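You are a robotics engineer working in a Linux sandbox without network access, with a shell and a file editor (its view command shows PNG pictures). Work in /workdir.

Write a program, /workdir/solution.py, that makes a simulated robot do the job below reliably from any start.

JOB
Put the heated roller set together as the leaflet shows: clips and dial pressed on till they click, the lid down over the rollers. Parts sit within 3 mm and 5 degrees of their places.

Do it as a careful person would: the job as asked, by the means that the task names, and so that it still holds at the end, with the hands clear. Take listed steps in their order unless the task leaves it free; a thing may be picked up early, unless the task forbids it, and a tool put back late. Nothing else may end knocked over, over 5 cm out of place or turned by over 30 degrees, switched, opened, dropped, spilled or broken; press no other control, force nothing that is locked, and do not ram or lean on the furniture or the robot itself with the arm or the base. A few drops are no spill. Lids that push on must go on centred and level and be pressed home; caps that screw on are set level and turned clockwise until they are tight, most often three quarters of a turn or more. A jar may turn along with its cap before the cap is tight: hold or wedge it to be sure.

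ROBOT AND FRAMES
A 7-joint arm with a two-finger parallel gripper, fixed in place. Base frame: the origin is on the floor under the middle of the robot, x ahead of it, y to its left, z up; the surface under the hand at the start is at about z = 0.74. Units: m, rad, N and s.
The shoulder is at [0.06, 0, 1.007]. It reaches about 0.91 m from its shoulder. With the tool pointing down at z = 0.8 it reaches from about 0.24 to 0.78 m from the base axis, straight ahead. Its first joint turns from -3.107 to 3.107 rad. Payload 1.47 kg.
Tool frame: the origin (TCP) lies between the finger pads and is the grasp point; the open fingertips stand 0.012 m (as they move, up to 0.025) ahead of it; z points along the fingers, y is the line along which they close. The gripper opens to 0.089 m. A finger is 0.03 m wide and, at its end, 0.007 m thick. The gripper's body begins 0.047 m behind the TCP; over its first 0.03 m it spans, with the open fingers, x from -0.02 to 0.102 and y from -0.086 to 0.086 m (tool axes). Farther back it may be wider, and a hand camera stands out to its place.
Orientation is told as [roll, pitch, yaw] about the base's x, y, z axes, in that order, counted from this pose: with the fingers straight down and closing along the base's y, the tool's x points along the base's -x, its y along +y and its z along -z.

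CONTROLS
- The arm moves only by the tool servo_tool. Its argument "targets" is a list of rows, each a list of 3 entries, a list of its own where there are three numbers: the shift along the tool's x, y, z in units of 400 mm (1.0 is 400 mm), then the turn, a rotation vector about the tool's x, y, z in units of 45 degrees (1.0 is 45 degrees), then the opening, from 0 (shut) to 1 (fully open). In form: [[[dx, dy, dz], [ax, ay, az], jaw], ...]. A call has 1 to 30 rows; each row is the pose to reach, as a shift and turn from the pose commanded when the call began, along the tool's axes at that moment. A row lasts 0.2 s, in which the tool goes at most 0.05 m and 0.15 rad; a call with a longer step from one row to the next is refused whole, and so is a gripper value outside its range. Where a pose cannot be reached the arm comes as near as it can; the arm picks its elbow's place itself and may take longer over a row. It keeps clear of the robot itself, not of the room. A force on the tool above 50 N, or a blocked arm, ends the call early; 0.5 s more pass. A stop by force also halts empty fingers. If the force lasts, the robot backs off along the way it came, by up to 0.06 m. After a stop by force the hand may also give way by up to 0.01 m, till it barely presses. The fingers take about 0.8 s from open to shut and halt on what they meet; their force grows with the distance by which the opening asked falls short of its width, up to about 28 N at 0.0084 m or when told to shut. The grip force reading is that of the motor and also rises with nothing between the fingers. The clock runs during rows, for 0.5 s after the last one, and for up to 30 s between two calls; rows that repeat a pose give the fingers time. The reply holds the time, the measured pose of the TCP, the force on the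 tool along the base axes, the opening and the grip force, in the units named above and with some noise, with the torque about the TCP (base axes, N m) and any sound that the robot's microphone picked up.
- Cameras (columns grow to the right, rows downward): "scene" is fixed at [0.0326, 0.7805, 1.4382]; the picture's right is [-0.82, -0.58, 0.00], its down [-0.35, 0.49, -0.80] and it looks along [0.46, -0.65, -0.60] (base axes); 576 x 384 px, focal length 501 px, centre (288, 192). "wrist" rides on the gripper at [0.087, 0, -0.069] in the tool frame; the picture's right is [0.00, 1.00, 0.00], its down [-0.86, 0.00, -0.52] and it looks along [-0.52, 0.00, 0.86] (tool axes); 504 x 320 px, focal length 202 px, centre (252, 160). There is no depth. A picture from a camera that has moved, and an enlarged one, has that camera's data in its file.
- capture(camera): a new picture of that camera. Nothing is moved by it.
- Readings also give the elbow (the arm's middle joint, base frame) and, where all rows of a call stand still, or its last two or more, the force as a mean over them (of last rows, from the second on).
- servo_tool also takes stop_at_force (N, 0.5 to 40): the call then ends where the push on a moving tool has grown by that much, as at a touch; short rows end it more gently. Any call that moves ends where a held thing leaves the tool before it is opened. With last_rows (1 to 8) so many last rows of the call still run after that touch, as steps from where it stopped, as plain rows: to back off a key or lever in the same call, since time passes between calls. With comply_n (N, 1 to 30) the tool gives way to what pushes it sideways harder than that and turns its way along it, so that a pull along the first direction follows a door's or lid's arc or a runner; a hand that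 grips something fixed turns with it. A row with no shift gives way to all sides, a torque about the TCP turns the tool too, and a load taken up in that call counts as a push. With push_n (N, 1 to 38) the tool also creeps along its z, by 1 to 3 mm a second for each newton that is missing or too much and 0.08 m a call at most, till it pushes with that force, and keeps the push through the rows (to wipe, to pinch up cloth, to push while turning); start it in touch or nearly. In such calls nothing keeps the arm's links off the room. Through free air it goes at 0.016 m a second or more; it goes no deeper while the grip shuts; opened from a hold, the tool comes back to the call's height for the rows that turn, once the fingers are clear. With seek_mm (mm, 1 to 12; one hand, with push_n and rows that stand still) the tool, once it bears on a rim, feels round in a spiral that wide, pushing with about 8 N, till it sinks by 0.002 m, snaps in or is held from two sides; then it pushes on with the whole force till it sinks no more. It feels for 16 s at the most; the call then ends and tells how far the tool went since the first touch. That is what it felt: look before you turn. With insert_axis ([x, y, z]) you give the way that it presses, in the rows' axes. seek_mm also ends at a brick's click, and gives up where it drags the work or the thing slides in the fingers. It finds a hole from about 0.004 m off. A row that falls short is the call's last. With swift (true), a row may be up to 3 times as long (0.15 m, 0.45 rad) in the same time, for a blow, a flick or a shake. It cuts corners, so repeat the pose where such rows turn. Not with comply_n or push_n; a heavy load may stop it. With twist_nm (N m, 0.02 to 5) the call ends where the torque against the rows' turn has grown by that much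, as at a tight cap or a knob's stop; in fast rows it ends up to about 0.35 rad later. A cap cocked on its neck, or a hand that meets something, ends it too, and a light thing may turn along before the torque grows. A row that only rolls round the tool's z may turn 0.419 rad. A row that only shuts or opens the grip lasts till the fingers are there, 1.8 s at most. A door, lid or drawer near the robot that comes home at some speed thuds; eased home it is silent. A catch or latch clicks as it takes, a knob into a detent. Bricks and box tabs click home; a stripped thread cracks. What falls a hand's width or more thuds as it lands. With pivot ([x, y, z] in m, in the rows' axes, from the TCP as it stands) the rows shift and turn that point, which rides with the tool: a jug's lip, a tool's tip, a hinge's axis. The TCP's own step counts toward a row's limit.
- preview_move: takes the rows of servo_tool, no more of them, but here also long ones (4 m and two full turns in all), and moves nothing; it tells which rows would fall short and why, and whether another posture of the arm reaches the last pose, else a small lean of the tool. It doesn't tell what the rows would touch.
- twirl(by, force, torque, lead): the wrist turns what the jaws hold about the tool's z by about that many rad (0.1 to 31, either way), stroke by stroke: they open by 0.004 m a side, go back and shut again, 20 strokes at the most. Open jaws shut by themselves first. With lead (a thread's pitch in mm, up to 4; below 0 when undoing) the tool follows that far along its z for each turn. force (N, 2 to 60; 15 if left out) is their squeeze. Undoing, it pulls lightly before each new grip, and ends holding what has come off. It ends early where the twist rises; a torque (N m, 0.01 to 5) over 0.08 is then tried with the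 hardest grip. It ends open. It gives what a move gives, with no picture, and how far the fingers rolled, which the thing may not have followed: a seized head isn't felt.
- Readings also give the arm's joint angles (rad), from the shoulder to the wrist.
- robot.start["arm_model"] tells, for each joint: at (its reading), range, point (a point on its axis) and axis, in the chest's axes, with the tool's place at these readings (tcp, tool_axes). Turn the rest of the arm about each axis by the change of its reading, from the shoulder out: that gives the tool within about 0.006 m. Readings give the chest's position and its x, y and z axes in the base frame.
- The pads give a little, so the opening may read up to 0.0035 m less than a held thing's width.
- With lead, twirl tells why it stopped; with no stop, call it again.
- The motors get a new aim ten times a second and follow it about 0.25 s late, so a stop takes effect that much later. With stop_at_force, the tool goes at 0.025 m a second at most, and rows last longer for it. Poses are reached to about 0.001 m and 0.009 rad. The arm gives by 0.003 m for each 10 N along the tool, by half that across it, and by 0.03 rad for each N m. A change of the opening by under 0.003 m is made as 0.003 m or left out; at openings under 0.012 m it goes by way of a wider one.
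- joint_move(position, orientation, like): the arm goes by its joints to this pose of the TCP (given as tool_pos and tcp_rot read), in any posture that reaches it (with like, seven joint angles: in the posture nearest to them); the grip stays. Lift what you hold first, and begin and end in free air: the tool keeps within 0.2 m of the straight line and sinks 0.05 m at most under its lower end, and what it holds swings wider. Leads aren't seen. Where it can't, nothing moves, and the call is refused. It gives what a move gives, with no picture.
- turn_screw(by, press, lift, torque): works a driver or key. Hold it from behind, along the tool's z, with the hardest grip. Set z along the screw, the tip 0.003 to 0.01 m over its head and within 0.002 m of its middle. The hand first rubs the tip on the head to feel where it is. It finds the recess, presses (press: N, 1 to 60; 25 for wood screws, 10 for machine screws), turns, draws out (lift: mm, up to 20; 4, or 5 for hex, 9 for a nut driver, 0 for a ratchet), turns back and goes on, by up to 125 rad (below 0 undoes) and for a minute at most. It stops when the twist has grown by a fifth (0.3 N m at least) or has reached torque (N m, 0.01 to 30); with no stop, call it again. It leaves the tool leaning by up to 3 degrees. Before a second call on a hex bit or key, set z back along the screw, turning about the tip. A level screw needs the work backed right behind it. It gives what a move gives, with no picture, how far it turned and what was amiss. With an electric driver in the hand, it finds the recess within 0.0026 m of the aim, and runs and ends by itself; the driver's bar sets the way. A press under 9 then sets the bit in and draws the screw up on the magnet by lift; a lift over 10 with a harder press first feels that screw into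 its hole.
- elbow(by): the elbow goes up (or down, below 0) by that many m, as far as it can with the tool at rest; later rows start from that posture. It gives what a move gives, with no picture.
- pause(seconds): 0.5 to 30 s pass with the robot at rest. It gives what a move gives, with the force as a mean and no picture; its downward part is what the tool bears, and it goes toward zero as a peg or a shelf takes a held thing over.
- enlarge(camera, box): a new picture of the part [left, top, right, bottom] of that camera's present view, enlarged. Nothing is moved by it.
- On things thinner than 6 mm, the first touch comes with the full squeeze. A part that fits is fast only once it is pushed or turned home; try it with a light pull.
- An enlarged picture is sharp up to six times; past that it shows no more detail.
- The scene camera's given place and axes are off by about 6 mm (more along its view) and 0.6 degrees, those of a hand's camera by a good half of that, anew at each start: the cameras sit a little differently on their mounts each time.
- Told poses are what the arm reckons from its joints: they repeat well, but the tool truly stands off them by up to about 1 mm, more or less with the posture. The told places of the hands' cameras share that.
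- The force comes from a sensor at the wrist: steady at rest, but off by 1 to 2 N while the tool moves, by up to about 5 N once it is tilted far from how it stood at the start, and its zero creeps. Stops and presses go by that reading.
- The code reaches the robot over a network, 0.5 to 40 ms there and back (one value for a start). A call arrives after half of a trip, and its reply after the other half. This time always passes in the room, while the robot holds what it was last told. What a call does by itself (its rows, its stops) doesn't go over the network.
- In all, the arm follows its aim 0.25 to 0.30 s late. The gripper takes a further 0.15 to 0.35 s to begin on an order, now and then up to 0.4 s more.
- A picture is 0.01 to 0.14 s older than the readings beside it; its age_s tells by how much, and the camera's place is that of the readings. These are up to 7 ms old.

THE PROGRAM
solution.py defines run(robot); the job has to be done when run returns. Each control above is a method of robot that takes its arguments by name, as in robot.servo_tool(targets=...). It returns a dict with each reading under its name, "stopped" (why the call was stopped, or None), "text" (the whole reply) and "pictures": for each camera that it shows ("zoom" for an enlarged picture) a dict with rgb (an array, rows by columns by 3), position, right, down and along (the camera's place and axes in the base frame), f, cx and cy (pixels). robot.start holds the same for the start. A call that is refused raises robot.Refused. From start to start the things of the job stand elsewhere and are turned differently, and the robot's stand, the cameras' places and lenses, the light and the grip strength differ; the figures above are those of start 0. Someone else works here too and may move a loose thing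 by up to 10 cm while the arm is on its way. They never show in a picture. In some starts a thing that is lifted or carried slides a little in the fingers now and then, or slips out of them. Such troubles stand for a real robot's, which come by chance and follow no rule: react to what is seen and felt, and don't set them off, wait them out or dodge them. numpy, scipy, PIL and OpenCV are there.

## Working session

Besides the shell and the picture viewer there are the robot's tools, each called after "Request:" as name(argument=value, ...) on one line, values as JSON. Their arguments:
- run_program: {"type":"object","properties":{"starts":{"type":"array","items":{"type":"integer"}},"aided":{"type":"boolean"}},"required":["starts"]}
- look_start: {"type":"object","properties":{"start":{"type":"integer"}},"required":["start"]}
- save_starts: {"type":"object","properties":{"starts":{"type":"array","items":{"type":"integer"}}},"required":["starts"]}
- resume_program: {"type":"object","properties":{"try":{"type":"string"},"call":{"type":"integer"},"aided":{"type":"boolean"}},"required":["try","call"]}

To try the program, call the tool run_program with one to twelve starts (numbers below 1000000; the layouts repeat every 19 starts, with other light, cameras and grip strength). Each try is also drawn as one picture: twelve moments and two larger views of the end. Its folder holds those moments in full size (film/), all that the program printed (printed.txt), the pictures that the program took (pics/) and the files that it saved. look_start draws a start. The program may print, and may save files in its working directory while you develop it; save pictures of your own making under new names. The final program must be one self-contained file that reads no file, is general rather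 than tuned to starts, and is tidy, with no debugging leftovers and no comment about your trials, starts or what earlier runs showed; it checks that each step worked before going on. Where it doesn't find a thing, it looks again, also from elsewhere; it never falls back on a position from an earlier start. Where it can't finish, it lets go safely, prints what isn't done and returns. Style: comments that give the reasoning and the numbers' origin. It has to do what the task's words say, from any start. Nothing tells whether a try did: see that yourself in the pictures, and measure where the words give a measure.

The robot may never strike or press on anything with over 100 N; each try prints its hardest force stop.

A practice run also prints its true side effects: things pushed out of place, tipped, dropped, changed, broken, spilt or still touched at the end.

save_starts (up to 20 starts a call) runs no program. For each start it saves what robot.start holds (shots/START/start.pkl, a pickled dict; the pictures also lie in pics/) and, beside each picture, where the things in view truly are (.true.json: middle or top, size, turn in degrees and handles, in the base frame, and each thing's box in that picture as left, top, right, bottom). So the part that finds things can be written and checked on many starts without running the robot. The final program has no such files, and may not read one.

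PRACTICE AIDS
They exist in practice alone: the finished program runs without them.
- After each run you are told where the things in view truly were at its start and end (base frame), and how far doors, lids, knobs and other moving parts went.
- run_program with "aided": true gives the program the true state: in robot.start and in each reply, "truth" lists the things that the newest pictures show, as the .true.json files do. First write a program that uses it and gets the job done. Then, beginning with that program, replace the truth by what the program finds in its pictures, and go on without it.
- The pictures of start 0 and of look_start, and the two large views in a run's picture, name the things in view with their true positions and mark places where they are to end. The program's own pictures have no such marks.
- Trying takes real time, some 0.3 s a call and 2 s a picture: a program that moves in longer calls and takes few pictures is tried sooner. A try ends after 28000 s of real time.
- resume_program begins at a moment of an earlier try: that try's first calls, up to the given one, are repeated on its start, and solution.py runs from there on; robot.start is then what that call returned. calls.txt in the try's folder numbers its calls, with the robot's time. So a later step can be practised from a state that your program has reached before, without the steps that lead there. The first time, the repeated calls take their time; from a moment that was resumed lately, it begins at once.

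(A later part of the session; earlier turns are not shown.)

```bash
cd /workdir; cat src/10_head.py src/20_arm.py src/25_things.py
```

```text
"""Put the heated roller set together as its leaflet shows."""
import collections
import copy
import functools
import itertools

import cv2
import numpy as np
from scipy.optimize import least_squares
from scipy.spatial.transform import Rotation

rad = np.radians
UP = np.array([0.0, 0.0, 1.0])


class Trouble(Exception):
    """A step did not go as planned; the caller looks again and starts the step anew."""


# ---------------------------------------------------------------- poses

def unit(v):
    return v / np.maximum(np.linalg.norm(v, axis=-1, keepdims=True), 1e-12)


def turn(v):
    """Rotation matrix of a rotation vector."""
    x, y, z = v
    a = np.sqrt(x * x + y * y + z * z)
    if a < 1e-12:
        return np.eye(3)
    K = np.array([[0, -z, y], [z, 0, -x], [-y, x, 0]]) / a
    return np.eye(3) + np.sin(a) * K + (1 - np.cos(a)) * K @ K


def turn_of(R):
    return Rotation.from_matrix(R).as_rotvec()


def yawed(a):
    return turn((0, 0, a))


def wrap(a):
    return (a + np.pi) % (2 * np.pi) - np.pi


class Pose:
    """A rigid motion: pose(points) carries points over, a @ b chains two."""

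    def __init__(self, p=(0, 0, 0), R=None):
        self.p = np.array(p, float)
        self.R = np.eye(3) if R is None else R

    def __call__(self, points):
        return np.asarray(points) @ self.R.T + self.p

    def __matmul__(self, other):
        return Pose(self(other.p), self.R @ other.R)

    def inv(self):
        return Pose(-self.R.T @ self.p, self.R.T)

    def local(self, points):
        return (np.asarray(points) - self.p) @ self.R

    def shifted(self, by):
        return Pose(self.p + by, self.R)

    def raised(self, by):
        return self.shifted(by * UP)

    @property
    def yaw(self):
        return np.arctan2(self.R[1, 0], self.R[0, 0])


def tool_axes(azimuth, lean):
    """The tool with its camera toward the azimuth, the fingers leaning that way (camera on top) by lean."""
    return yawed(azimuth) @ turn((0, -lean, 0)) @ np.diag([1.0, -1.0, -1.0])


# ---------------------------------------------------------------- the arm

FULL_OPENING = 0.089
HEADROOM = 0.125                                # the tallest thing, the lid on its board, is 0.110 m high
TOOL_AT_ZERO = np.diag([-1.0, 1.0, -1.0])       # the tool's axes at roll = pitch = yaw = 0
CAMERA = Pose((0.087, 0, -0.069),               # the hand camera on the tool: columns right, down, along
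              np.array([[0, -0.8544, -0.5196], [1, 0, 0], [0, -0.5196, 0.8544]]))
LOOK_DOWN = np.arctan2(0.5196, 0.8544)          # the lean at which that camera looks straight down


class Kinematics:
    """The arm model that the robot gives at the start."""

    def __init__(self, start):
        model = start["arm_model"]
        chest = Pose(start["chest position"], np.array(start["chest axes"]).T)
        self.at = np.array(model["at"])
        self.low, self.high = np.array(model["range"]).T
        self.points = chest(model["point"])
        self.axes = unit(np.array(model["axis"]) @ chest.R.T)
        self.tool = chest @ Pose(model["tcp"], Rotation.from_matrix(np.array(model["tool_axes"]).T).as_matrix())
        self.shoulder = self.points[1]

    def forward(self, q):
        """The tool's pose, and a point on each joint's axis with that axis."""
        R, t = np.eye(3), np.zeros(3)
        points, axes = np.empty((7, 3)), np.empty((7, 3))
        for i in range(7):
            points[i], axes[i] = R @ self.points[i] + t, R @ self.axes[i]
            R = R @ turn(self.axes[i] * (q[i] - self.at[i]))
            t = points[i] - R @ self.points[i]
        return Pose(t, R) @ self.tool, points, axes

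    def stretch(self, tool):
        """Least distance from shoulder to wrist joint, which lies 0.247 m behind the TCP and 0.076 m aside."""
        d = tool.local(self.shoulder) + (0, 0, 0.247)
        return np.hypot(np.hypot(d[0], d[1]) - 0.076, d[2])

    def reaches(self, tool):
        """Upper arm and forearm add up to 0.649 m; the elbow is kept from locking and from folding up."""
        return 0.22 < self.stretch(tool) < 0.636

    def drawn_in(self, tool):
        """The pose, moved level toward the shoulder as far as it takes to bring it within reach."""
        while self.stretch(tool) > 0.642:
            tool = tool.shifted(0.002 * unit((self.shoulder - tool((0, 0, -0.247))) * (1, 1, 0)))
        return tool

    def solve(self, tool, seed=None):
        """Joint angles for a tool pose, elbow up and clear of the joints' ends, or None."""
        if self.stretch(tool) > 0.643:
            return None
        if seed is None:
            wrist = tool((0, 0, -0.247)) - self.shoulder
            seed = np.array([np.arctan2(wrist[1], wrist[0]), 0.2, 0, 1.8, 0, 1.2, 0])
            roll = turn_of(self.forward(seed)[0].R.T @ tool.R)[2]
            seed[6] = np.clip(roll, -2.7, 2.7)
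        q = np.array(seed, float)
        for step in range(70):
            now, points, axes = self.forward(q)
            miss = np.r_[tool.p - now.p, 0.3 * turn_of(tool.R @ now.R.T)]
            if step > 5 and np.linalg.norm(miss) < 3e-4:
                return q
            J = np.vstack([np.cross(axes, now.p - points).T, 0.3 * axes.T])
            back = J.T @ np.linalg.inv(J @ J.T + 1e-4 * np.eye(6))
            dq = back @ miss
            if step < 15:                       # the spare freedom goes into keeping the elbow on top
                dq += (np.eye(7) - back @ J)[:, 2] * -q[2]
            q = np.clip(q + dq * min(1, 0.4 / max(np.abs(dq).max(), 1e-9)), self.low + 0.25, self.high - 0.25)
        return None


class Arm:
    """Moves in base-frame poses, on top of the robot's rows."""

    def __init__(self, robot):
        self.robot = robot
        self.kin = Kinematics(robot.start)
        self.clicked = False                    # stays set once a click is heard, till the caller clears it
        self.held = None                        # the thing in the fingers, in tool axes
        self.note(robot.start)
        self.aim = self.pose                    # rows count from the pose last commanded, not the one read
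        self.jaw = self.opening
        self.table = 0.74                       # as told; it is measured along with the camera's mount
        self.headroom = HEADROOM
        self.tare = self.force                  # the force reading in free air
        self.target = self.pose                 # where it last set out for

    def note(self, reply):
        self.pose = Pose(reply["tool_pos"], Rotation.from_euler("xyz", reply["tcp_rot"]).as_matrix() @ TOOL_AT_ZERO)
        self.q = np.array(reply["joint angles"])
        self.opening = reply["opening"]
        self.force = np.array(reply["ft_force"])
        self.stopped = reply["stopped"]
        self.clicked |= any(word in str(reply.get("heard", "")) for word in ("snap", "click"))

    def follow(self, poses, jaw=None, **options):
        """Run through the poses, one a row. False if the robot stopped on the way."""
        if jaw is not None:
            self.jaw = float(np.clip(jaw, 0, FULL_OPENING))
        for first in range(0, len(poses), 30):
            batch = poses[first:first + 30]
            steps = [self.aim.inv() @ pose for pose in batch]
            rows = [[(s.p / 0.4).tolist(), (turn_of(s.R) / rad(45)).tolist(), self.jaw / FULL_OPENING] for s in steps]
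            self.note(self.robot.servo_tool(targets=rows, **options))
            self.aim = self.pose if self.stopped else batch[-1]
            if "left the tool" in str(self.stopped):
                self.drop()
                if not options:                 # nothing was held: the tips came off a thing that they pressed on
                    return self.move(poses[-1], 0.025)
            if self.stopped:
                return False
        return True

    def drop(self):
        """The fingers are found empty."""
        lost, self.held = self.held, None
        if lost:
            raise Trouble(f"the {lost.kind.name} slipped out of the fingers")

    def line(self, goal, step=0.04, start=None):
        """Rows on the straight way to the goal, within the limits of 0.05 m and 0.15 rad a row."""
        start = start or self.aim
        spin = turn_of(start.R.T @ goal.R)
        n = int(max(1, np.ceil(np.linalg.norm(goal.p - start.p) / step), np.ceil(np.linalg.norm(spin) / 0.13)))
        return [Pose(start.p + (goal.p - start.p) * k / n, start.R @ turn(spin * k / n)) for k in range(1, n + 1)]

    def move(self, goal, step=0.04, rest=0, **options):
        return self.follow(self.line(goal, step) + [goal] * rest, **options)

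    def grip(self, opening):
        self.follow([self.aim], jaw=opening)

    def settle(self):
        """A call returns while the tool still creeps, and a picture is older than its readings: wait for rest."""
        for _ in range(4):
            before = self.pose
            self.note(self.robot.pause(seconds=0.5))
            if np.linalg.norm(self.pose.p - before.p) < 0.0007:
                break
        self.aim = self.pose                    # in free air; this takes out what stops and sag have left
        self.tare = self.force

    def at(self, goal):
        """Whether the tool got there; poses are reached to about 1 mm and 0.01 rad."""
        miss = goal.inv() @ self.pose
        return np.linalg.norm(miss.p) < 0.004 and np.linalg.norm(turn_of(miss.R)) < 0.04

    def hover(self, tool):
        """The pose over this one at which the hand, and what it holds, clear all on the table."""
        points = hand_at(tool, 0.02)
        if self.held:
            points = np.vstack([points, tool(self.held.corners())])
        return self.kin.drawn_in(tool.raised(max(0, self.table + self.headroom - points[:, 2].min())))

    def rise(self):
        """Straight up to the height for travel."""
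        goal = self.hover(self.aim)
        if np.linalg.norm(goal.p - self.aim.p) > 0.003:
            rows = [self.kin.drawn_in(row) for row in self.line(goal, 0.025)]
            if not self.follow(rows):
                raise Trouble(f"stopped on the way up ({self.stopped})")

    def lower(self, goal, jaw=None):
        """Over the goal first, then straight down to it through free air, and to rest there."""
        over = Pose((*goal.p[:2], max(self.aim.p[2], goal.p[2])), goal.R)
        rows = self.line(self.kin.drawn_in(over), 0.025) + [self.kin.drawn_in(over)]
        if not self.follow(rows + [self.kin.drawn_in(row) for row in self.line(goal, 0.02, over)], jaw):
            raise Trouble(f"stopped on the way down ({self.stopped})")
        self.settle()
        if not self.at(goal):
            raise Trouble("the arm falls short of the pose")

    def feel(self, goal, force, **options):
        """Over the goal, then down to it slowly till something pushes back. True if nothing did."""
        over = Pose((*goal.p[:2], self.aim.p[2]), goal.R)
        return self.follow(self.line(over) + self.line(goal, 0.004, over), stop_at_force=force, **options)

    def seek(self):
        """What is held bears on a rim: feel round for the hole and sink into it."""
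        self.follow([self.aim] * 2, seek_mm=4, push_n=9, insert_axis=(-UP @ self.aim.R).tolist())

    def push(self, home, force):
        """Push toward the pose home, harder in stages, till something clicks, the force is reached or the tool
        slides 4 mm past. Returns the greatest force. The arm gives by 0.3 to 1 mm a newton and drifts outward
        by a fifth of that; aiming inward keeps the push straight."""
        way = 0.2 * unit((self.kin.shoulder - home.p) * (1, 1, 0)) - UP
        aim, felt = Pose((*home.p[:2], self.pose.p[2]), home.R), [0]
        while not self.clicked and felt[-1] < force and len(felt) < 14 and self.pose.p[2] > home.p[2] - 0.004:
            aim = aim.shifted(way * max(0.0004 * (force - felt[-1]), 0.002))
            if not self.move(aim, 0.003):
                break
            felt.append((self.force - self.tare)[2])
        self.move(Pose((*home.p[:2], self.pose.p[2]), home.R))
        return max(felt)

    def travel(self, goal, jaw=None):
        """Go to a goal at travelling height, the way that the tool takes when the joints run evenly: that keeps
        them off their ends. Where this way sags, the tool is led along over it in rows."""
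        self.target = goal
        self.rise()
        if jaw is not None and abs(jaw - self.jaw) > 0.001:
            self.grip(jaw)
        q = self.kin.solve(goal)
        if q is None:
            raise Trouble("no posture reaches the pose")
        n = int(np.ceil(max(np.linalg.norm(goal.p - self.aim.p) / 0.03, np.abs(q - self.q).max() / 0.1, 2)))
        way = [self.kin.forward(self.q + (q - self.q) * k / n)[0] for k in range(1, n)]
        over = [self.hover(pose) for pose in way]
        if max(high.p[2] - low.p[2] for high, low in zip(over, way)) > 0.005 or not self.swing(goal, q):
            rows = [self.aim]
            for pose in over + [goal]:
                rows += self.line(pose, 0.048, rows[-1])
            if not self.follow(rows[1:]):
                raise Trouble(f"stopped on the way ({self.stopped})")
            if np.abs(self.q - q).max() > 0.8:  # the elbow has wandered; by its joints the tool may sag 0.05 m
                high = self.kin.drawn_in(goal.raised(0.06))
                self.move(high)
                self.swing(high, q)
                self.move(goal)
        if not self.at(goal):
            self.settle()
            if not (self.move(goal, rest=1) and self.at(goal)):
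                raise Trouble("the arm falls short of the pose")

    def swing(self, goal, q):
        """Go by the joints, into the posture nearest to q. False if the robot declines."""
        angles = Rotation.from_matrix(goal.R @ TOOL_AT_ZERO).as_euler("xyz")
        try:
            self.note(self.robot.joint_move(position=goal.p.tolist(), orientation=angles.tolist(), like=q.tolist()))
        except self.robot.Refused:
            return False
        self.aim = self.pose if self.stopped else goal
        if "left the tool" in str(self.stopped):
            self.drop()
        elif self.stopped:
            raise Trouble(f"stopped on the way ({self.stopped})")
        return not self.stopped


# ---------------------------------------------------------------- the things, as measured in close pictures
# A part's frame has its origin in the middle of its foot and z up its axis. A clip's gap faces its -y, the
# dial's pointer its +y. The warmer's origin lies on the table under the middle of its plate, with +y toward
# its back. The leaflet has gaps to the front and the pointer to the back: every part takes the warmer's yaw.

BOARD_HALVES = ((0.16, 0.135), (0.11, 0.135))   # the two boards that most of the parts lie on
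BOARD, RIM = 0.008, 0.002                       # their thickness, and what their rim adds
DECK, PLATE, POST_TOP = 0.038, 0.046, 0.092     # heights on the warmer
PLATE_HALF = (0.117, 0.066)
PLATE_BOX = ((-0.117, -0.066, 0), (0.117, 0.066, PLATE))
POSTS = [(x, 0.034, 0.011) for x in (-0.078, 0, 0.078)] + [(x, -0.034, 0.008) for x in (-0.087, -0.029, 0.029, 0.087)]
BODY = ((-0.125, -0.118, 0), (0.125, 0.073, DECK))
SPINDLE = np.array([0.085, -0.094, DECK])
SPINDLE_LENGTH = 0.009
DOTS = np.array([SPINDLE + (-0.0167 * np.sin(a), 0.0167 * np.cos(a), 0.0006) for a in rad(40) * np.arange(-3, 4)])
FLANGE = 0.004                                  # a roller's foot, on which its clip comes to rest
HALF_GAP = rad(51)
LID_HALF, LID_TOP = (0.121, 0.070), 0.080
SPACING = 0.002                                 # between the points of an outline


def arc(radius, z, half=np.pi, at=(0, 0)):
    """Points and tangents of a circle, or of the part within half of the +y direction."""
    n = max(12, int(2 * half * radius / SPACING))
    a = half * (2 * (np.arange(n) + 0.5) / n - 1)
    points = np.c_[at[0] + radius * np.sin(a), at[1] + radius * np.cos(a), np.full(n, z)]
    return np.hstack([points, np.c_[np.cos(a), -np.sin(a), np.zeros(n)]])


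def segment(a, b, spacing=SPACING):
    a, b = np.array(a, float), np.array(b, float)
    n = max(2, int(np.linalg.norm(b - a) / spacing))
    return np.hstack([a + (b - a) * (np.arange(n)[:, None] + 0.5) / n, np.tile(unit(b - a), (n, 1))])


def rectangle(half, z):
    """A level rectangle's sides, without the rounded corners."""
    x, y = half
    return np.vstack([segment((-x + 0.005, s * y, z), (x - 0.005, s * y, z), 0.004) for s in (-1, 1)]
                     + [segment((s * x, -y + 0.005, z), (s * x, y - 0.005, z), 0.004) for s in (-1, 1)])


def ring(radius, z, n=24):
    a = np.arange(n) * 2 * np.pi / n
    return np.c_[radius * np.cos(a), radius * np.sin(a), np.full(n, z)]


def box_corners(low, high):
    return np.array(list(itertools.product(*zip(low, high))), float)


def box_distance(points, low, high):
    d = np.maximum(np.asarray(low) - points, points - np.asarray(high))
    x, y, z = np.moveaxis(d, -1, 0)
    return np.linalg.norm(np.maximum(d, 0), axis=-1) + np.minimum(np.maximum(np.maximum(x, y), z), 0)


def cylinder_distance(points, radius, z0, z1):
    out = np.hypot(points[..., 0], points[..., 1]) - radius
    over = np.maximum(z0 - points[..., 2], points[..., 2] - z1)
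    return np.hypot(np.maximum(out, 0), np.maximum(over, 0)) + np.minimum(np.maximum(out, over), 0)


def through_tube(points, eye, radius):
    """Where the lines from the points (0) to the eye (1) enter and leave an endless tube round z."""
    d = eye - points
    a = np.maximum((d[:, :2] ** 2).sum(1), 1e-12)
    b = (points[:, :2] * d[:, :2]).sum(1)
    root = b * b - a * ((points[:, :2] ** 2).sum(1) - radius ** 2)
    half = np.sqrt(np.maximum(root, 0))
    return np.where(root > 0, (-b - half) / a, 9), np.where(root > 0, (-b + half) / a, 9)


def through_slab(start, end, low, high):
    d = np.where(np.abs(end - start) < 1e-9, 1e-9, end - start)
    a, b = (low - start) / d, (high - start) / d
    return np.minimum(a, b), np.maximum(a, b)


class Kind:
    """A shape turned about z: solids (radius, from z, to z), with the edges that show on it."""
    colour = None
    wall = (0, 0)                               # the stretch of z that fingers can hold
    half_arc = np.pi
    twins = [Pose()]                            # the ways to turn it that serve as well

    def __init__(self, name, solids, edges):
        self.name, self.solids, self.edges = name, solids, np.vstack(edges)
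        self.radius = solids[0][0] if solids else 0
        self.height = max([s[2] for s in solids], default=0)
        self.extent = np.hypot(self.radius + 0.003, self.height / 2)       # no point lies farther from the middle
        self.pieces = [np.vstack([ring(r, a), ring(r, b)]) for r, a, b in solids]
        self.over = Pose((0, 0, self.height), turn((0, np.pi, 0)))          # turns it end for end

    def outline(self, eye):
        """Edges as rows of point and tangent, with the two lines where the wall turns away from the eye."""
        rows = [self.edges]
        distance = np.hypot(eye[0], eye[1])
        if self.wall[1] and distance > self.radius * 1.5:
            for side in (-1, 1):
                a = wrap(np.arctan2(eye[0], eye[1]) + side * np.arccos(self.radius / distance))
                if abs(a) <= self.half_arc:
                    x, y = self.radius * np.sin(a), self.radius * np.cos(a)
                    rows.append(segment((x, y, self.wall[0]), (x, y, self.wall[1])))
        return np.vstack(rows)

    def hides(self, points, eye):
        """Which points it hides from the eye; it counts as 0.2 mm smaller, so as not to hide its own skin."""
        hidden = np.zeros(len(points), bool)
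        for radius, z0, z1 in self.solids:
            a, b = through_tube(points, eye, radius - 0.0002)
            c, d = through_slab(points[:, 2], eye[2], z0 + 0.0002, z1 - 0.0002)
            hidden |= np.maximum(np.maximum(a, c), 0) < np.minimum(np.minimum(b, d), 1)
        return hidden

    def distance(self, points):
        return np.min([cylinder_distance(points, *solid) for solid in self.solids], 0)


class Roller(Kind):
    def __init__(self, name, radius, disc, colour):
        super().__init__(name, [(radius, 0, 0.058), (radius - 0.002, 0, 0.060), (radius + 0.003, 0, FLANGE)],
                         [arc(disc, 0.060), arc(radius - 0.002, 0.060), arc(radius, 0.058), arc(radius, FLANGE)])
        self.colour, self.wall = colour, (FLANGE, 0.058)
        self.pieces = [np.vstack([ring(radius, FLANGE), ring(radius, 0.058), ring(radius - 0.002, 0.060)])]
        self.twins = [Pose(R=yawed(a)) for a in rad(np.arange(0, 360, 15))]
        self.disc = ring(disc, 0.060)           # white, so it is no part of the coloured silhouette


class Clip(Kind):
    """Its two ends look alike, but it clicks with only one of them down. Till one end has been tried, either will
    do; after that the clip is of the kind .tried, whose frame has the other end for its foot."""

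    def __init__(self, name, radius, colour):
        length, inner = 0.044, radius - 0.0026
        self.half_arc = half = np.pi - HALF_GAP
        lips = [(s * r * np.sin(half), r * np.cos(half)) for s in (-1, 1) for r in (inner, radius)]
        super().__init__(name, [(radius, 0, length)],
                         [arc(r, z, half) for r in (inner, radius) for z in (0, length)]
                         + [segment((x, y, 0), (x, y, length)) for x, y in lips])
        self.colour, self.wall = colour, (0, length)
        a = np.linspace(-half, half, 13)
        self.pieces = [np.array([(r * np.sin(b), r * np.cos(b), z) for b in a[k:k + 2] for r in (inner, radius)
                                 for z in (0, length)]) for k in range(12)]
        self.tried = copy.copy(self)
        self.twins = [Pose(), self.over]

    def hides(self, points, eye):
        hidden = np.zeros(len(points), bool)
        for radius in (self.radius - 0.0004, self.radius - 0.0022):
            for t in through_tube(points, eye, radius):
                x, y, z = (points + t[:, None] * (eye - points)).T
                hidden |= ((t > 0) & (t < 1) & (z > 0.0002) & (z < self.height - 0.0002)
                           & (np.abs(np.arctan2(x, y)) < self.half_arc - 0.02))
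        return hidden

    def distance(self, points):
        return np.maximum(super().distance(points), -self.radius * np.cos(HALF_GAP) - points[..., 1])


class Lid(Kind):
    """Held by its knob, which is the turned solid; the box is see-through and hides nothing."""

    def __init__(self):
        outer, inner = rectangle((0.1204, 0.0694), 0.0796), rectangle((0.1175, 0.0665), 0.0766)     # the top's edges
        super().__init__("lid", [(0.012, LID_TOP, 0.102)], [outer, inner, arc(0.0118, 0.102)])
        self.wall = (LID_TOP, 0.102)
        self.box = ((-LID_HALF[0], -LID_HALF[1], 0), LID_HALF + (LID_TOP,))
        self.pieces.append(box_corners(*self.box))
        self.twins = [Pose(), Pose(R=yawed(np.pi))]
        self.extent = 0.15
        self.feet = rectangle((0.118, 0.0673), 0), rectangle(LID_HALF, 0)

    def outline(self, eye):
        """Of each wall's foot, the edge on the eye's side shows."""
        rows = [super().outline(eye)]
        for foot, side in zip(self.feet, (-1, 1)):
            outward = np.sign(foot[:, :2]) * (1 - np.abs(foot[:, 3:5]))
            rows.append(foot[side * ((eye[:2] - foot[:, :2]) * outward).sum(1) > 0.01])
        return np.vstack(rows)

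    def distance(self, points):
        return np.minimum(super().distance(points), box_distance(points, *self.box))


class Dial(Kind):
    def __init__(self):
        super().__init__("dial", [(0.013, 0, 0.0165), (0.0115, 0, 0.018)],
                         [arc(0.0115, 0.018), arc(0.013, 0.0165), arc(0.013, 0)]
                         + [segment((x, 0.0035, 0.0182), (x, 0.0105, 0.0182), 0.0007) for x in (-0.0006, 0.0006)])
        self.wall = (0, 0.0165)


class Warmer(Kind):
    """The base with its posts, and with the parts that sit on it (things in its own frame)."""

    def __init__(self, fitted=()):
        super().__init__("warmer", [], [rectangle(PLATE_HALF, PLATE - 0.0005)])
        self.pieces = [box_corners(*BODY), box_corners(*PLATE_BOX)]
        self.members = list(fitted)
        for x, y, r in POSTS:
            post = Kind("post", [(r, PLATE, POST_TOP - 0.002), (r - 0.002, PLATE, POST_TOP)], [arc(r - 0.002, POST_TOP)])
            self.members.append(Thing(post, Pose((x, y, 0))))

    def outline(self, eye):
        rows = [self.edges]
        for thing in self.members:
            own = thing.kind.outline(thing.pose.local(eye))
            rows.append(np.hstack([thing.pose(own[:, :3]), own[:, 3:] @ thing.pose.R.T]))
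        return np.vstack(rows)

    def hides(self, points, eye):
        return np.any([thing.hides(points, eye) for thing in self.members], 0)

    def distance(self, points):
        return np.min([box_distance(points, *BODY), box_distance(points, *PLATE_BOX)]
                      + [thing.distance(points) for thing in self.members], 0)


DIAL, LID = Dial(), Lid()
LARGE_ROLLER = Roller("large roller", 0.018, 0.011, "purple")
SMALL_ROLLER = Roller("small roller", 0.013, 0.008, "pink")
LARGE_CLIP = Clip("large clip", 0.0209, "purple")
SMALL_CLIP = Clip("small clip", 0.0159, "pink")


class Seat:
    """Where a part belongs, in the warmer's frame. It meets its post, spindle or roller at the height mouth."""

    def __init__(self, kind, at, mouth, clicks=False):
        self.kind, self.pose, self.mouth, self.clicks = kind, Pose(at), mouth, clicks

    def takes(self, kind):
        return kind.name == self.kind.name


STEPS = [[Seat(DIAL, SPINDLE + 0.001 * UP, DECK + SPINDLE_LENGTH, True)],       # in the leaflet's order
         [Seat(LARGE_ROLLER if y > 0 else SMALL_ROLLER, (x, y, PLATE), POST_TOP) for x, y, _ in POSTS],
         [Seat(LARGE_CLIP if y > 0 else SMALL_CLIP, (x, y, PLATE + FLANGE), PLATE + 0.060, True) for x, y, _ in POSTS],
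         [Seat(LID, (0, 0, DECK), PLATE + 0.060)]]
_, ROLLER_SEATS, CLIP_SEATS, _ = STEPS


class Thing:
    """A kind at a pose."""

    def __init__(self, kind, pose, quality=1.0):
        self.kind, self.pose, self.quality = kind, pose, quality

    @property
    def middle(self):
        return self.pose((0, 0, self.kind.height / 2))

    @property
    def stance(self):
        """1 on its foot, -1 on its head, 0 lying."""
        return int(np.sign(self.pose.R[2, 2])) * (abs(self.pose.R[2, 2]) > np.cos(rad(30)))

    def corners(self):
        return self.pose(np.vstack(self.kind.pieces))

    def distance(self, points):
        return self.kind.distance(self.pose.local(points))

    def hides(self, points, eye):
        return self.kind.hides(self.pose.local(points), self.pose.local(eye))


BARE_WARMER = Warmer()


# ---------------------------------------------------------------- the hand

PAD_HALF, PAD_LENGTH = 0.0155, 0.040


def fingertip(opening):
    """How far the fingertips stand ahead of the TCP: they swing on links of 0.0575 m."""
    return 0.025 - 0.0575 + np.sqrt(0.0575 ** 2 - ((opening - 0.016) / 2) ** 2)


def finger_boxes(opening):
    """Pad, backing, joint and knuckles of both fingers, in tool axes."""
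    t, y = fingertip(opening), opening / 2
    one = [(PAD_HALF, y, y + 0.007, t - PAD_LENGTH, t), (0.008, y, y + 0.0135, t - PAD_LENGTH, t - 0.008),
           (0.015, y, y + 0.016, t - 0.052, t - PAD_LENGTH), (0.015, min(y, 0.014), y + 0.030, t - 0.066, t - 0.050),
           (0.008, y, y + 0.047, t - 0.090, t - 0.060)]
    return [((-x, min(s * a, s * b), z0), (x, max(s * a, s * b), z1)) for x, a, b, z0, z1 in one for s in (-1, 1)]


PALM = ((-0.024, -0.051, -0.080), (0.024, 0.051, -0.047))
BODY_BOXES = [PALM, ((-0.038, -0.051, -0.150), (0.038, 0.051, -0.080)),
              ((-0.057, -0.028, -0.120), (-0.030, 0.028, -0.082)),       # the box on the back of the hand
              ((0.072, -0.015, -0.098), (0.108, 0.015, -0.060)),         # the camera and its bracket
              ((0.035, -0.006, -0.125), (0.080, 0.006, -0.085)),
              ((-0.040, -0.040, -0.290), (0.040, 0.040, -0.150))]


def skin(box, step):
    """Points all over a box's faces."""
    low, high = np.array(box)
    points = np.array(list(itertools.product(*[np.linspace(a, b, int(np.ceil((b - a) / step)) + 1) for a, b in zip(low, high)])))
    return points[((points == low) | (points == high)).any(1)]


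@functools.lru_cache(None)
def hand_skin(millimetres):
    """Points on the whole hand at that opening, in tool axes."""
    return np.vstack([skin(box, 0.007) for box in finger_boxes(millimetres / 1000)] + [skin(box, 0.016) for box in BODY_BOXES])


def hand_at(tool, opening):
    return tool(hand_skin(round(opening * 1000)))
```

```bash
cd /workdir; cat src/30_view.py src/40_fit.py
```

```text
# ---------------------------------------------------------------- pictures

def sample(image, pixels, how=cv2.INTER_LINEAR):
    """The image at an array of pixels; 0 outside of it."""
    pixels = np.asarray(pixels, np.float32)
    flat = pixels.reshape(-1, 2)
    rows = np.zeros((-(-len(flat) // 1000) or 1, 1000, 2), np.float32)
    rows.reshape(-1, 2)[:len(flat)] = np.clip(flat, -100, 10000)
    out = cv2.remap(image, rows, None, how)
    return out.reshape((-1,) + image.shape[2:])[:len(flat)].reshape(pixels.shape[:-1] + image.shape[2:])


def fill(mask, pixels, value):
    """Fill the convex hull of the pixels."""
    cv2.fillConvexPoly(mask, cv2.convexHull(np.round(np.clip(pixels, -20000, 20000) * 16).astype(np.int32)), value, shift=4)


def grow(mask, pixels):
    size = 2 * int(round(pixels)) + 1
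    return cv2.dilate(mask.astype(np.uint8), cv2.getStructuringElement(cv2.MORPH_ELLIPSE, (size, size)))


def contrast(change):
    """The size of a change of colour. Hue counts double: shadows have none."""
    grey = change.mean(-1, keepdims=True)
    return np.sqrt(grey[..., 0] ** 2 + 4 * ((change - grey) ** 2).sum(-1))


class View:
    """A picture with its camera. Pixel coordinates are array indices."""

    def __init__(self, rgb, told, f, centre, mount, opening):
        self.rgb, self.told, self.f, self.centre, self.opening = rgb, told, f, np.array(centre), opening
        self.size = np.array(rgb.shape[1::-1])
        self.tool = told @ CAMERA.inv()
        self.smooth = cv2.GaussianBlur(rgb.astype(np.float32), (0, 0), 0.7)
        logs = np.log(self.smooth + 10)         # the 10 keeps the grain of dark places from counting as colour
        self.chroma = logs[..., ::2] - logs[..., 1:2]       # red and blue, each against green
        self.grain = np.median(contrast(self.smooth[::4, 2::4] - self.smooth[::4, :-2:4])) * 0.8
        self.remount(mount)

    def remount(self, mount):
        """Set the camera's true place, and mark the pixels that the hand leaves open."""
        self.camera = self.told @ mount
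        hand = np.zeros(self.rgb.shape[:2], np.uint8)
        for box in finger_boxes(self.opening) + [((-0.024, -0.051, -0.056), PALM[1])]:
            fill(hand, self.project(self.tool(box_corners(*box))), 1)
        self.open = grow(hand, 0.0007 * self.scale(self.tool.p)) == 0

    def project(self, points):
        d = self.camera.local(points)
        return self.centre + self.f * d[..., :2] / np.maximum(d[..., 2:], 1e-3)

    def onto(self, pixels, z):
        """Where the pixels' rays meet the level z."""
        xy = (np.asarray(pixels, float) - self.centre) / self.f
        rays = np.concatenate([xy, np.ones_like(xy[..., :1])], -1) @ self.camera.R.T
        return self.camera.p + rays * (z - self.camera.p[2]) / np.minimum(rays[..., 2:], -1e-3)

    def inside(self, pixels, rim=0):
        return ((pixels >= rim) & (pixels <= self.size - 1 - rim)).all(-1)

    def sees(self, pixels):
        return sample(self.open.astype(np.uint8), pixels, cv2.INTER_NEAREST) > 0

    def scale(self, point):
        """Pixels to a metre at that point."""
        return self.f / max(self.camera.local(point)[2], 1e-3)


def stitch(tiles):
    """Join two rows of two tiles. Each has an exposure of its own, so they are matched along the seams."""
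    (a, b), (c, d) = [[t.astype(np.float32) + 1 for t in row] for row in tiles]

    def ratio(one, other):
        return np.median(one.mean(0) / other.mean(0), axis=0)

    b *= ratio(a[:, -2:].swapaxes(0, 1), b[:, :2].swapaxes(0, 1))
    c *= ratio(a[-2:], c[:2])
    d *= np.sqrt(ratio(b[-2:], d[:2]) * ratio(c[:, -2:].swapaxes(0, 1), d[:, :2].swapaxes(0, 1)))
    return np.vstack([np.hstack([a, b]), np.hstack([c, d])]) - 1


class Eye:
    """The hand camera."""

    def __init__(self, arm):
        self.arm = arm
        self.mount = Pose()                     # how the camera truly sits, from where it is told to
        first = arm.robot.start["pictures"]["wrist"]
        self.f, self.centre = first["f"], np.array([first["cx"], first["cy"]])
        self.size = np.array(first["rgb"].shape[1::-1])

    def view(self, rgb, picture):
        axes = Rotation.from_matrix(np.array([picture["right"], picture["down"], picture["along"]]).T).as_matrix()
        return View(rgb, Pose(picture["position"], axes), picture["f"], (picture["cx"] - 0.5, picture["cy"] - 0.5),
                    self.mount, self.arm.opening)

    def enlarged(self, corner, size):
        box = [int(v) for v in np.r_[corner, corner + size]]
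        return self.arm.robot.enlarge(camera="wrist", box=box)["pictures"]["zoom"]

    def doubled(self):
        """The whole field at twice the resolution, from four enlargements."""
        self.arm.settle()
        half = self.size // 2
        tiles = [[self.enlarged(half * (i, j), half) for i in (0, 1)] for j in (0, 1)]
        return self.view(stitch([[t["rgb"] for t in row] for row in tiles]), tiles[0][0])

    def close(self, points):
        """The largest enlargement (sharp up to six times) that holds the points."""
        self.arm.settle()
        d = (self.arm.pose @ CAMERA @ self.mount).local(points)
        pixels = np.clip(self.centre + self.f * d[:, :2] / np.maximum(d[:, 2:], 1e-3), 0, self.size)
        low, high = pixels.min(0), pixels.max(0)
        size = np.round(self.size * np.clip(((high - low) / self.size).max(), 1 / 6, 1))
        picture = self.enlarged(np.round(np.clip((low + high - size) / 2, 0, self.size - size)), size)
        return self.view(picture["rgb"], picture)


def cube(centre, half):
    return np.asarray(centre) + np.array(list(itertools.product((-1, 1), repeat=3))) * half


# ---------------------------------------------------------------- fitting shapes to pictures

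def colour_masks(view, white):
    """Pink and purple pixels. Against the warmer's white plate, red + 0.6 blue (each the log of its share of
    green) is about 0 on wood, boards and greys in warm or cool light, 0.24 on the pale pink clips and more on
    the other parts; purple has more blue than red, pink less."""
    red, blue = np.moveaxis(view.chroma - white, -1, 0)
    tint = red + 0.6 * blue
    coloured = (tint > 0.125) & (red > 0.06) & (view.smooth.max(-1) > 28) & view.open
    purple = blue - red > 0.06
    return {"pink": coloured & ~purple, "purple": coloured & purple, "tint": tint}


def silhouette(thing, view, corner=(0, 0), size=None):
    """The thing's mask in the view, or in a window of it; of a roller, the coloured part."""
    mask = np.zeros((view.size if size is None else size)[::-1], np.uint8)
    for piece in thing.kind.pieces:
        fill(mask, view.project(thing.pose(piece)) - corner, 1)
    if isinstance(thing.kind, Roller) and thing.pose.local(view.camera.p)[2] > thing.kind.height:
        fill(mask, view.project(thing.pose(thing.kind.disc)) - corner, 0)
    return mask


def visible_outline(thing, view, others=()):
    """The outline's points that the view shows: in the thing's frame, as pixels, and their normals."""
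    eye = view.camera.p
    rows = thing.kind.outline(thing.pose.local(eye))
    points = thing.pose(rows[:, :3])
    pixels = view.project(points)
    keep = view.sees(pixels) & view.inside(pixels, 3) & ~thing.hides(points, eye)
    for other in others:
        keep &= ~other.hides(points, eye)
    along = unit(view.project(points + 1e-4 * rows[:, 3:] @ thing.pose.R.T) - pixels)
    return rows[keep, :3], pixels[keep], along[keep, ::-1] * (-1, 1)


def edge_strength(view, pixels, normals, offsets):
    """Contrast across the line at these offsets along each normal; 1 is the least that counts as an edge."""
    steps = np.r_[offsets[0] - 1, offsets[0] - 0.5, offsets, offsets[-1] + 0.5, offsets[-1] + 1]
    where = pixels[:, None] + steps[None, :, None] * normals[:, None]
    aside = (normals[:, ::-1] * (-1, 1))[:, None]
    profile = sum(sample(view.smooth, where + k * aside) for k in (-2, -1, 0, 1, 2)) / 5
    least = np.maximum(0.025 * (profile.mean((1, 2))[:, None] + 40), 2 * view.grain)
    return contrast(profile[:, 4:] - profile[:, :-4]) / least


def find_edges(view, pixels, normals, reach):
    """For each pixel the offset of the likeliest edge within reach along its normal, and whether there is one."""
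    n = int(np.ceil(reach * 2)) + 1
    offsets = np.arange(-n, n + 1) / 2
    strength = edge_strength(view, pixels, normals, offsets)
    before, here, after = strength[:, :-2], strength[:, 1:-1], strength[:, 2:]
    tops = np.where((here >= before) & (here >= after) & (here > 1), here, 0)
    best = (np.sqrt(tops) * np.exp(-0.5 * (offsets[1:-1] / reach) ** 2)).argmax(1)
    a, b, c, found = (x[np.arange(len(best)), best] for x in (before, here, after, tops))
    return offsets[1:-1][best] + 0.25 * (a - c) / np.minimum(a - 2 * b + c, -1e-9), found > 0


def find_borders(thing, view, mask, pixels, normals, reach):
    """Like find_edges, but only where the silhouette ends, and in a colour mask: slower to mislead."""
    own = silhouette(thing, view)
    step = max(1.5, 0.0008 * view.scale(thing.middle))
    side = (sample(own, pixels - step * normals, cv2.INTER_NEAREST).astype(int)
            - sample(own, pixels + step * normals, cv2.INTER_NEAREST))
    offsets = np.arange(-int(reach) - 2, int(reach) + 3)
    where = pixels[:, None] + offsets[None, :, None] * normals[:, None]
    profile = sample(mask.astype(np.float32), where)
    fall = (profile[:, :-2] - profile[:, 2:]) * side[:, None] * view.sees(where[:, 2:]) * view.sees(where[:, :-2])
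    best = (fall * np.exp(-0.5 * (offsets[1:-1] / reach) ** 2)).argmax(1)
    return offsets[1:-1][best].astype(float), fall[np.arange(len(best)), best] > 0.6


def fit(thing, views, spread, reaches, others=(), masks=None, axes=np.eye(3), expected=None):
    """Move the thing till its outline lies on the edges in the views.

    spread is how far it may be from the expected pose (else its present one): three shifts and three turns about
    its middle, along the given axes. reaches are the search widths of the rounds, in m; with masks, the rounds
    wider than 2 mm go by the colour's border. The quality is the share of the outline that has found its edge.
    """
    expected = Thing(thing.kind, expected or thing.pose)
    thing = Thing(thing.kind, thing.pose, 0.0)
    frame = np.kron(np.eye(2), axes)
    stiffness = frame @ np.diag(1 / np.asarray(spread, float) ** 2) @ frame.T
    for reach in reaches:
        matches, shown = [], 0
        for k, view in enumerate(views):
            points, pixels, normals = visible_outline(thing, view, others)
            if len(points) < 5:
                continue
            scale = view.scale(thing.middle)
            if masks and reach > 0.002:
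                offsets, found = find_borders(thing, view, masks[k], pixels, normals, reach * scale)
            else:
                offsets, found = find_edges(view, pixels, normals, max(1.5, reach * scale))
            noise = np.hypot(0.5, 0.0002 * scale)           # half a pixel, and 0.2 mm for shape and calibration
            matches.append((view, points[found], (pixels + offsets[:, None] * normals)[found], normals[found],
                            noise, max(noise, 0.3 * reach * scale)))
            shown += len(points)
        for _ in range(4):
            middle = thing.middle
            H = stiffness.copy()
            g = stiffness @ np.r_[expected.middle - middle, turn_of(expected.pose.R @ thing.pose.R.T)]
            agreeing = 0
            for view, points, edges, normals, noise, slack in matches:
                world = thing.pose(points)
                d = view.camera.local(world)
                miss = ((edges - view.project(world)) * normals).sum(1)
                pull = np.c_[normals, -(normals * d[:, :2]).sum(1) / d[:, 2]] * view.f / d[:, 2:] @ view.camera.R.T
                J = np.hstack([pull, np.cross(world - middle, pull)])
                weight = 0.25 / noise ** 2 / (1 + (miss / slack) ** 2) ** 2     # neighbours share their errors
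                H += J.T @ (J * weight[:, None])
                g += J.T @ (weight * miss)
                agreeing += (np.abs(miss) < 1.6 * noise).sum()
            step = np.linalg.solve(H, g)
            spin = turn(step[3:])
            thing.pose = Pose(middle + step[:3] + spin @ (thing.pose.p - middle), spin @ thing.pose.R)
        thing.quality = agreeing / max(shown, 20)
    return thing


def level_grid(low, high, step, z):
    x, y = np.meshgrid(np.arange(low[0], high[0], step), np.arange(low[1], high[1], step), indexing="ij")
    return np.dstack([x, y, np.full_like(x, z)])


def blobs(mask):
    """Pixels (column, row) of each connected patch."""
    count, labels, stats, _ = cv2.connectedComponentsWithStats(mask.astype(np.uint8))
    for k in range(1, count):
        left, top, width, height, _ = stats[k]
        yield np.argwhere(labels[top:top + height, left:left + width] == k)[:, ::-1] + (left, top)
```

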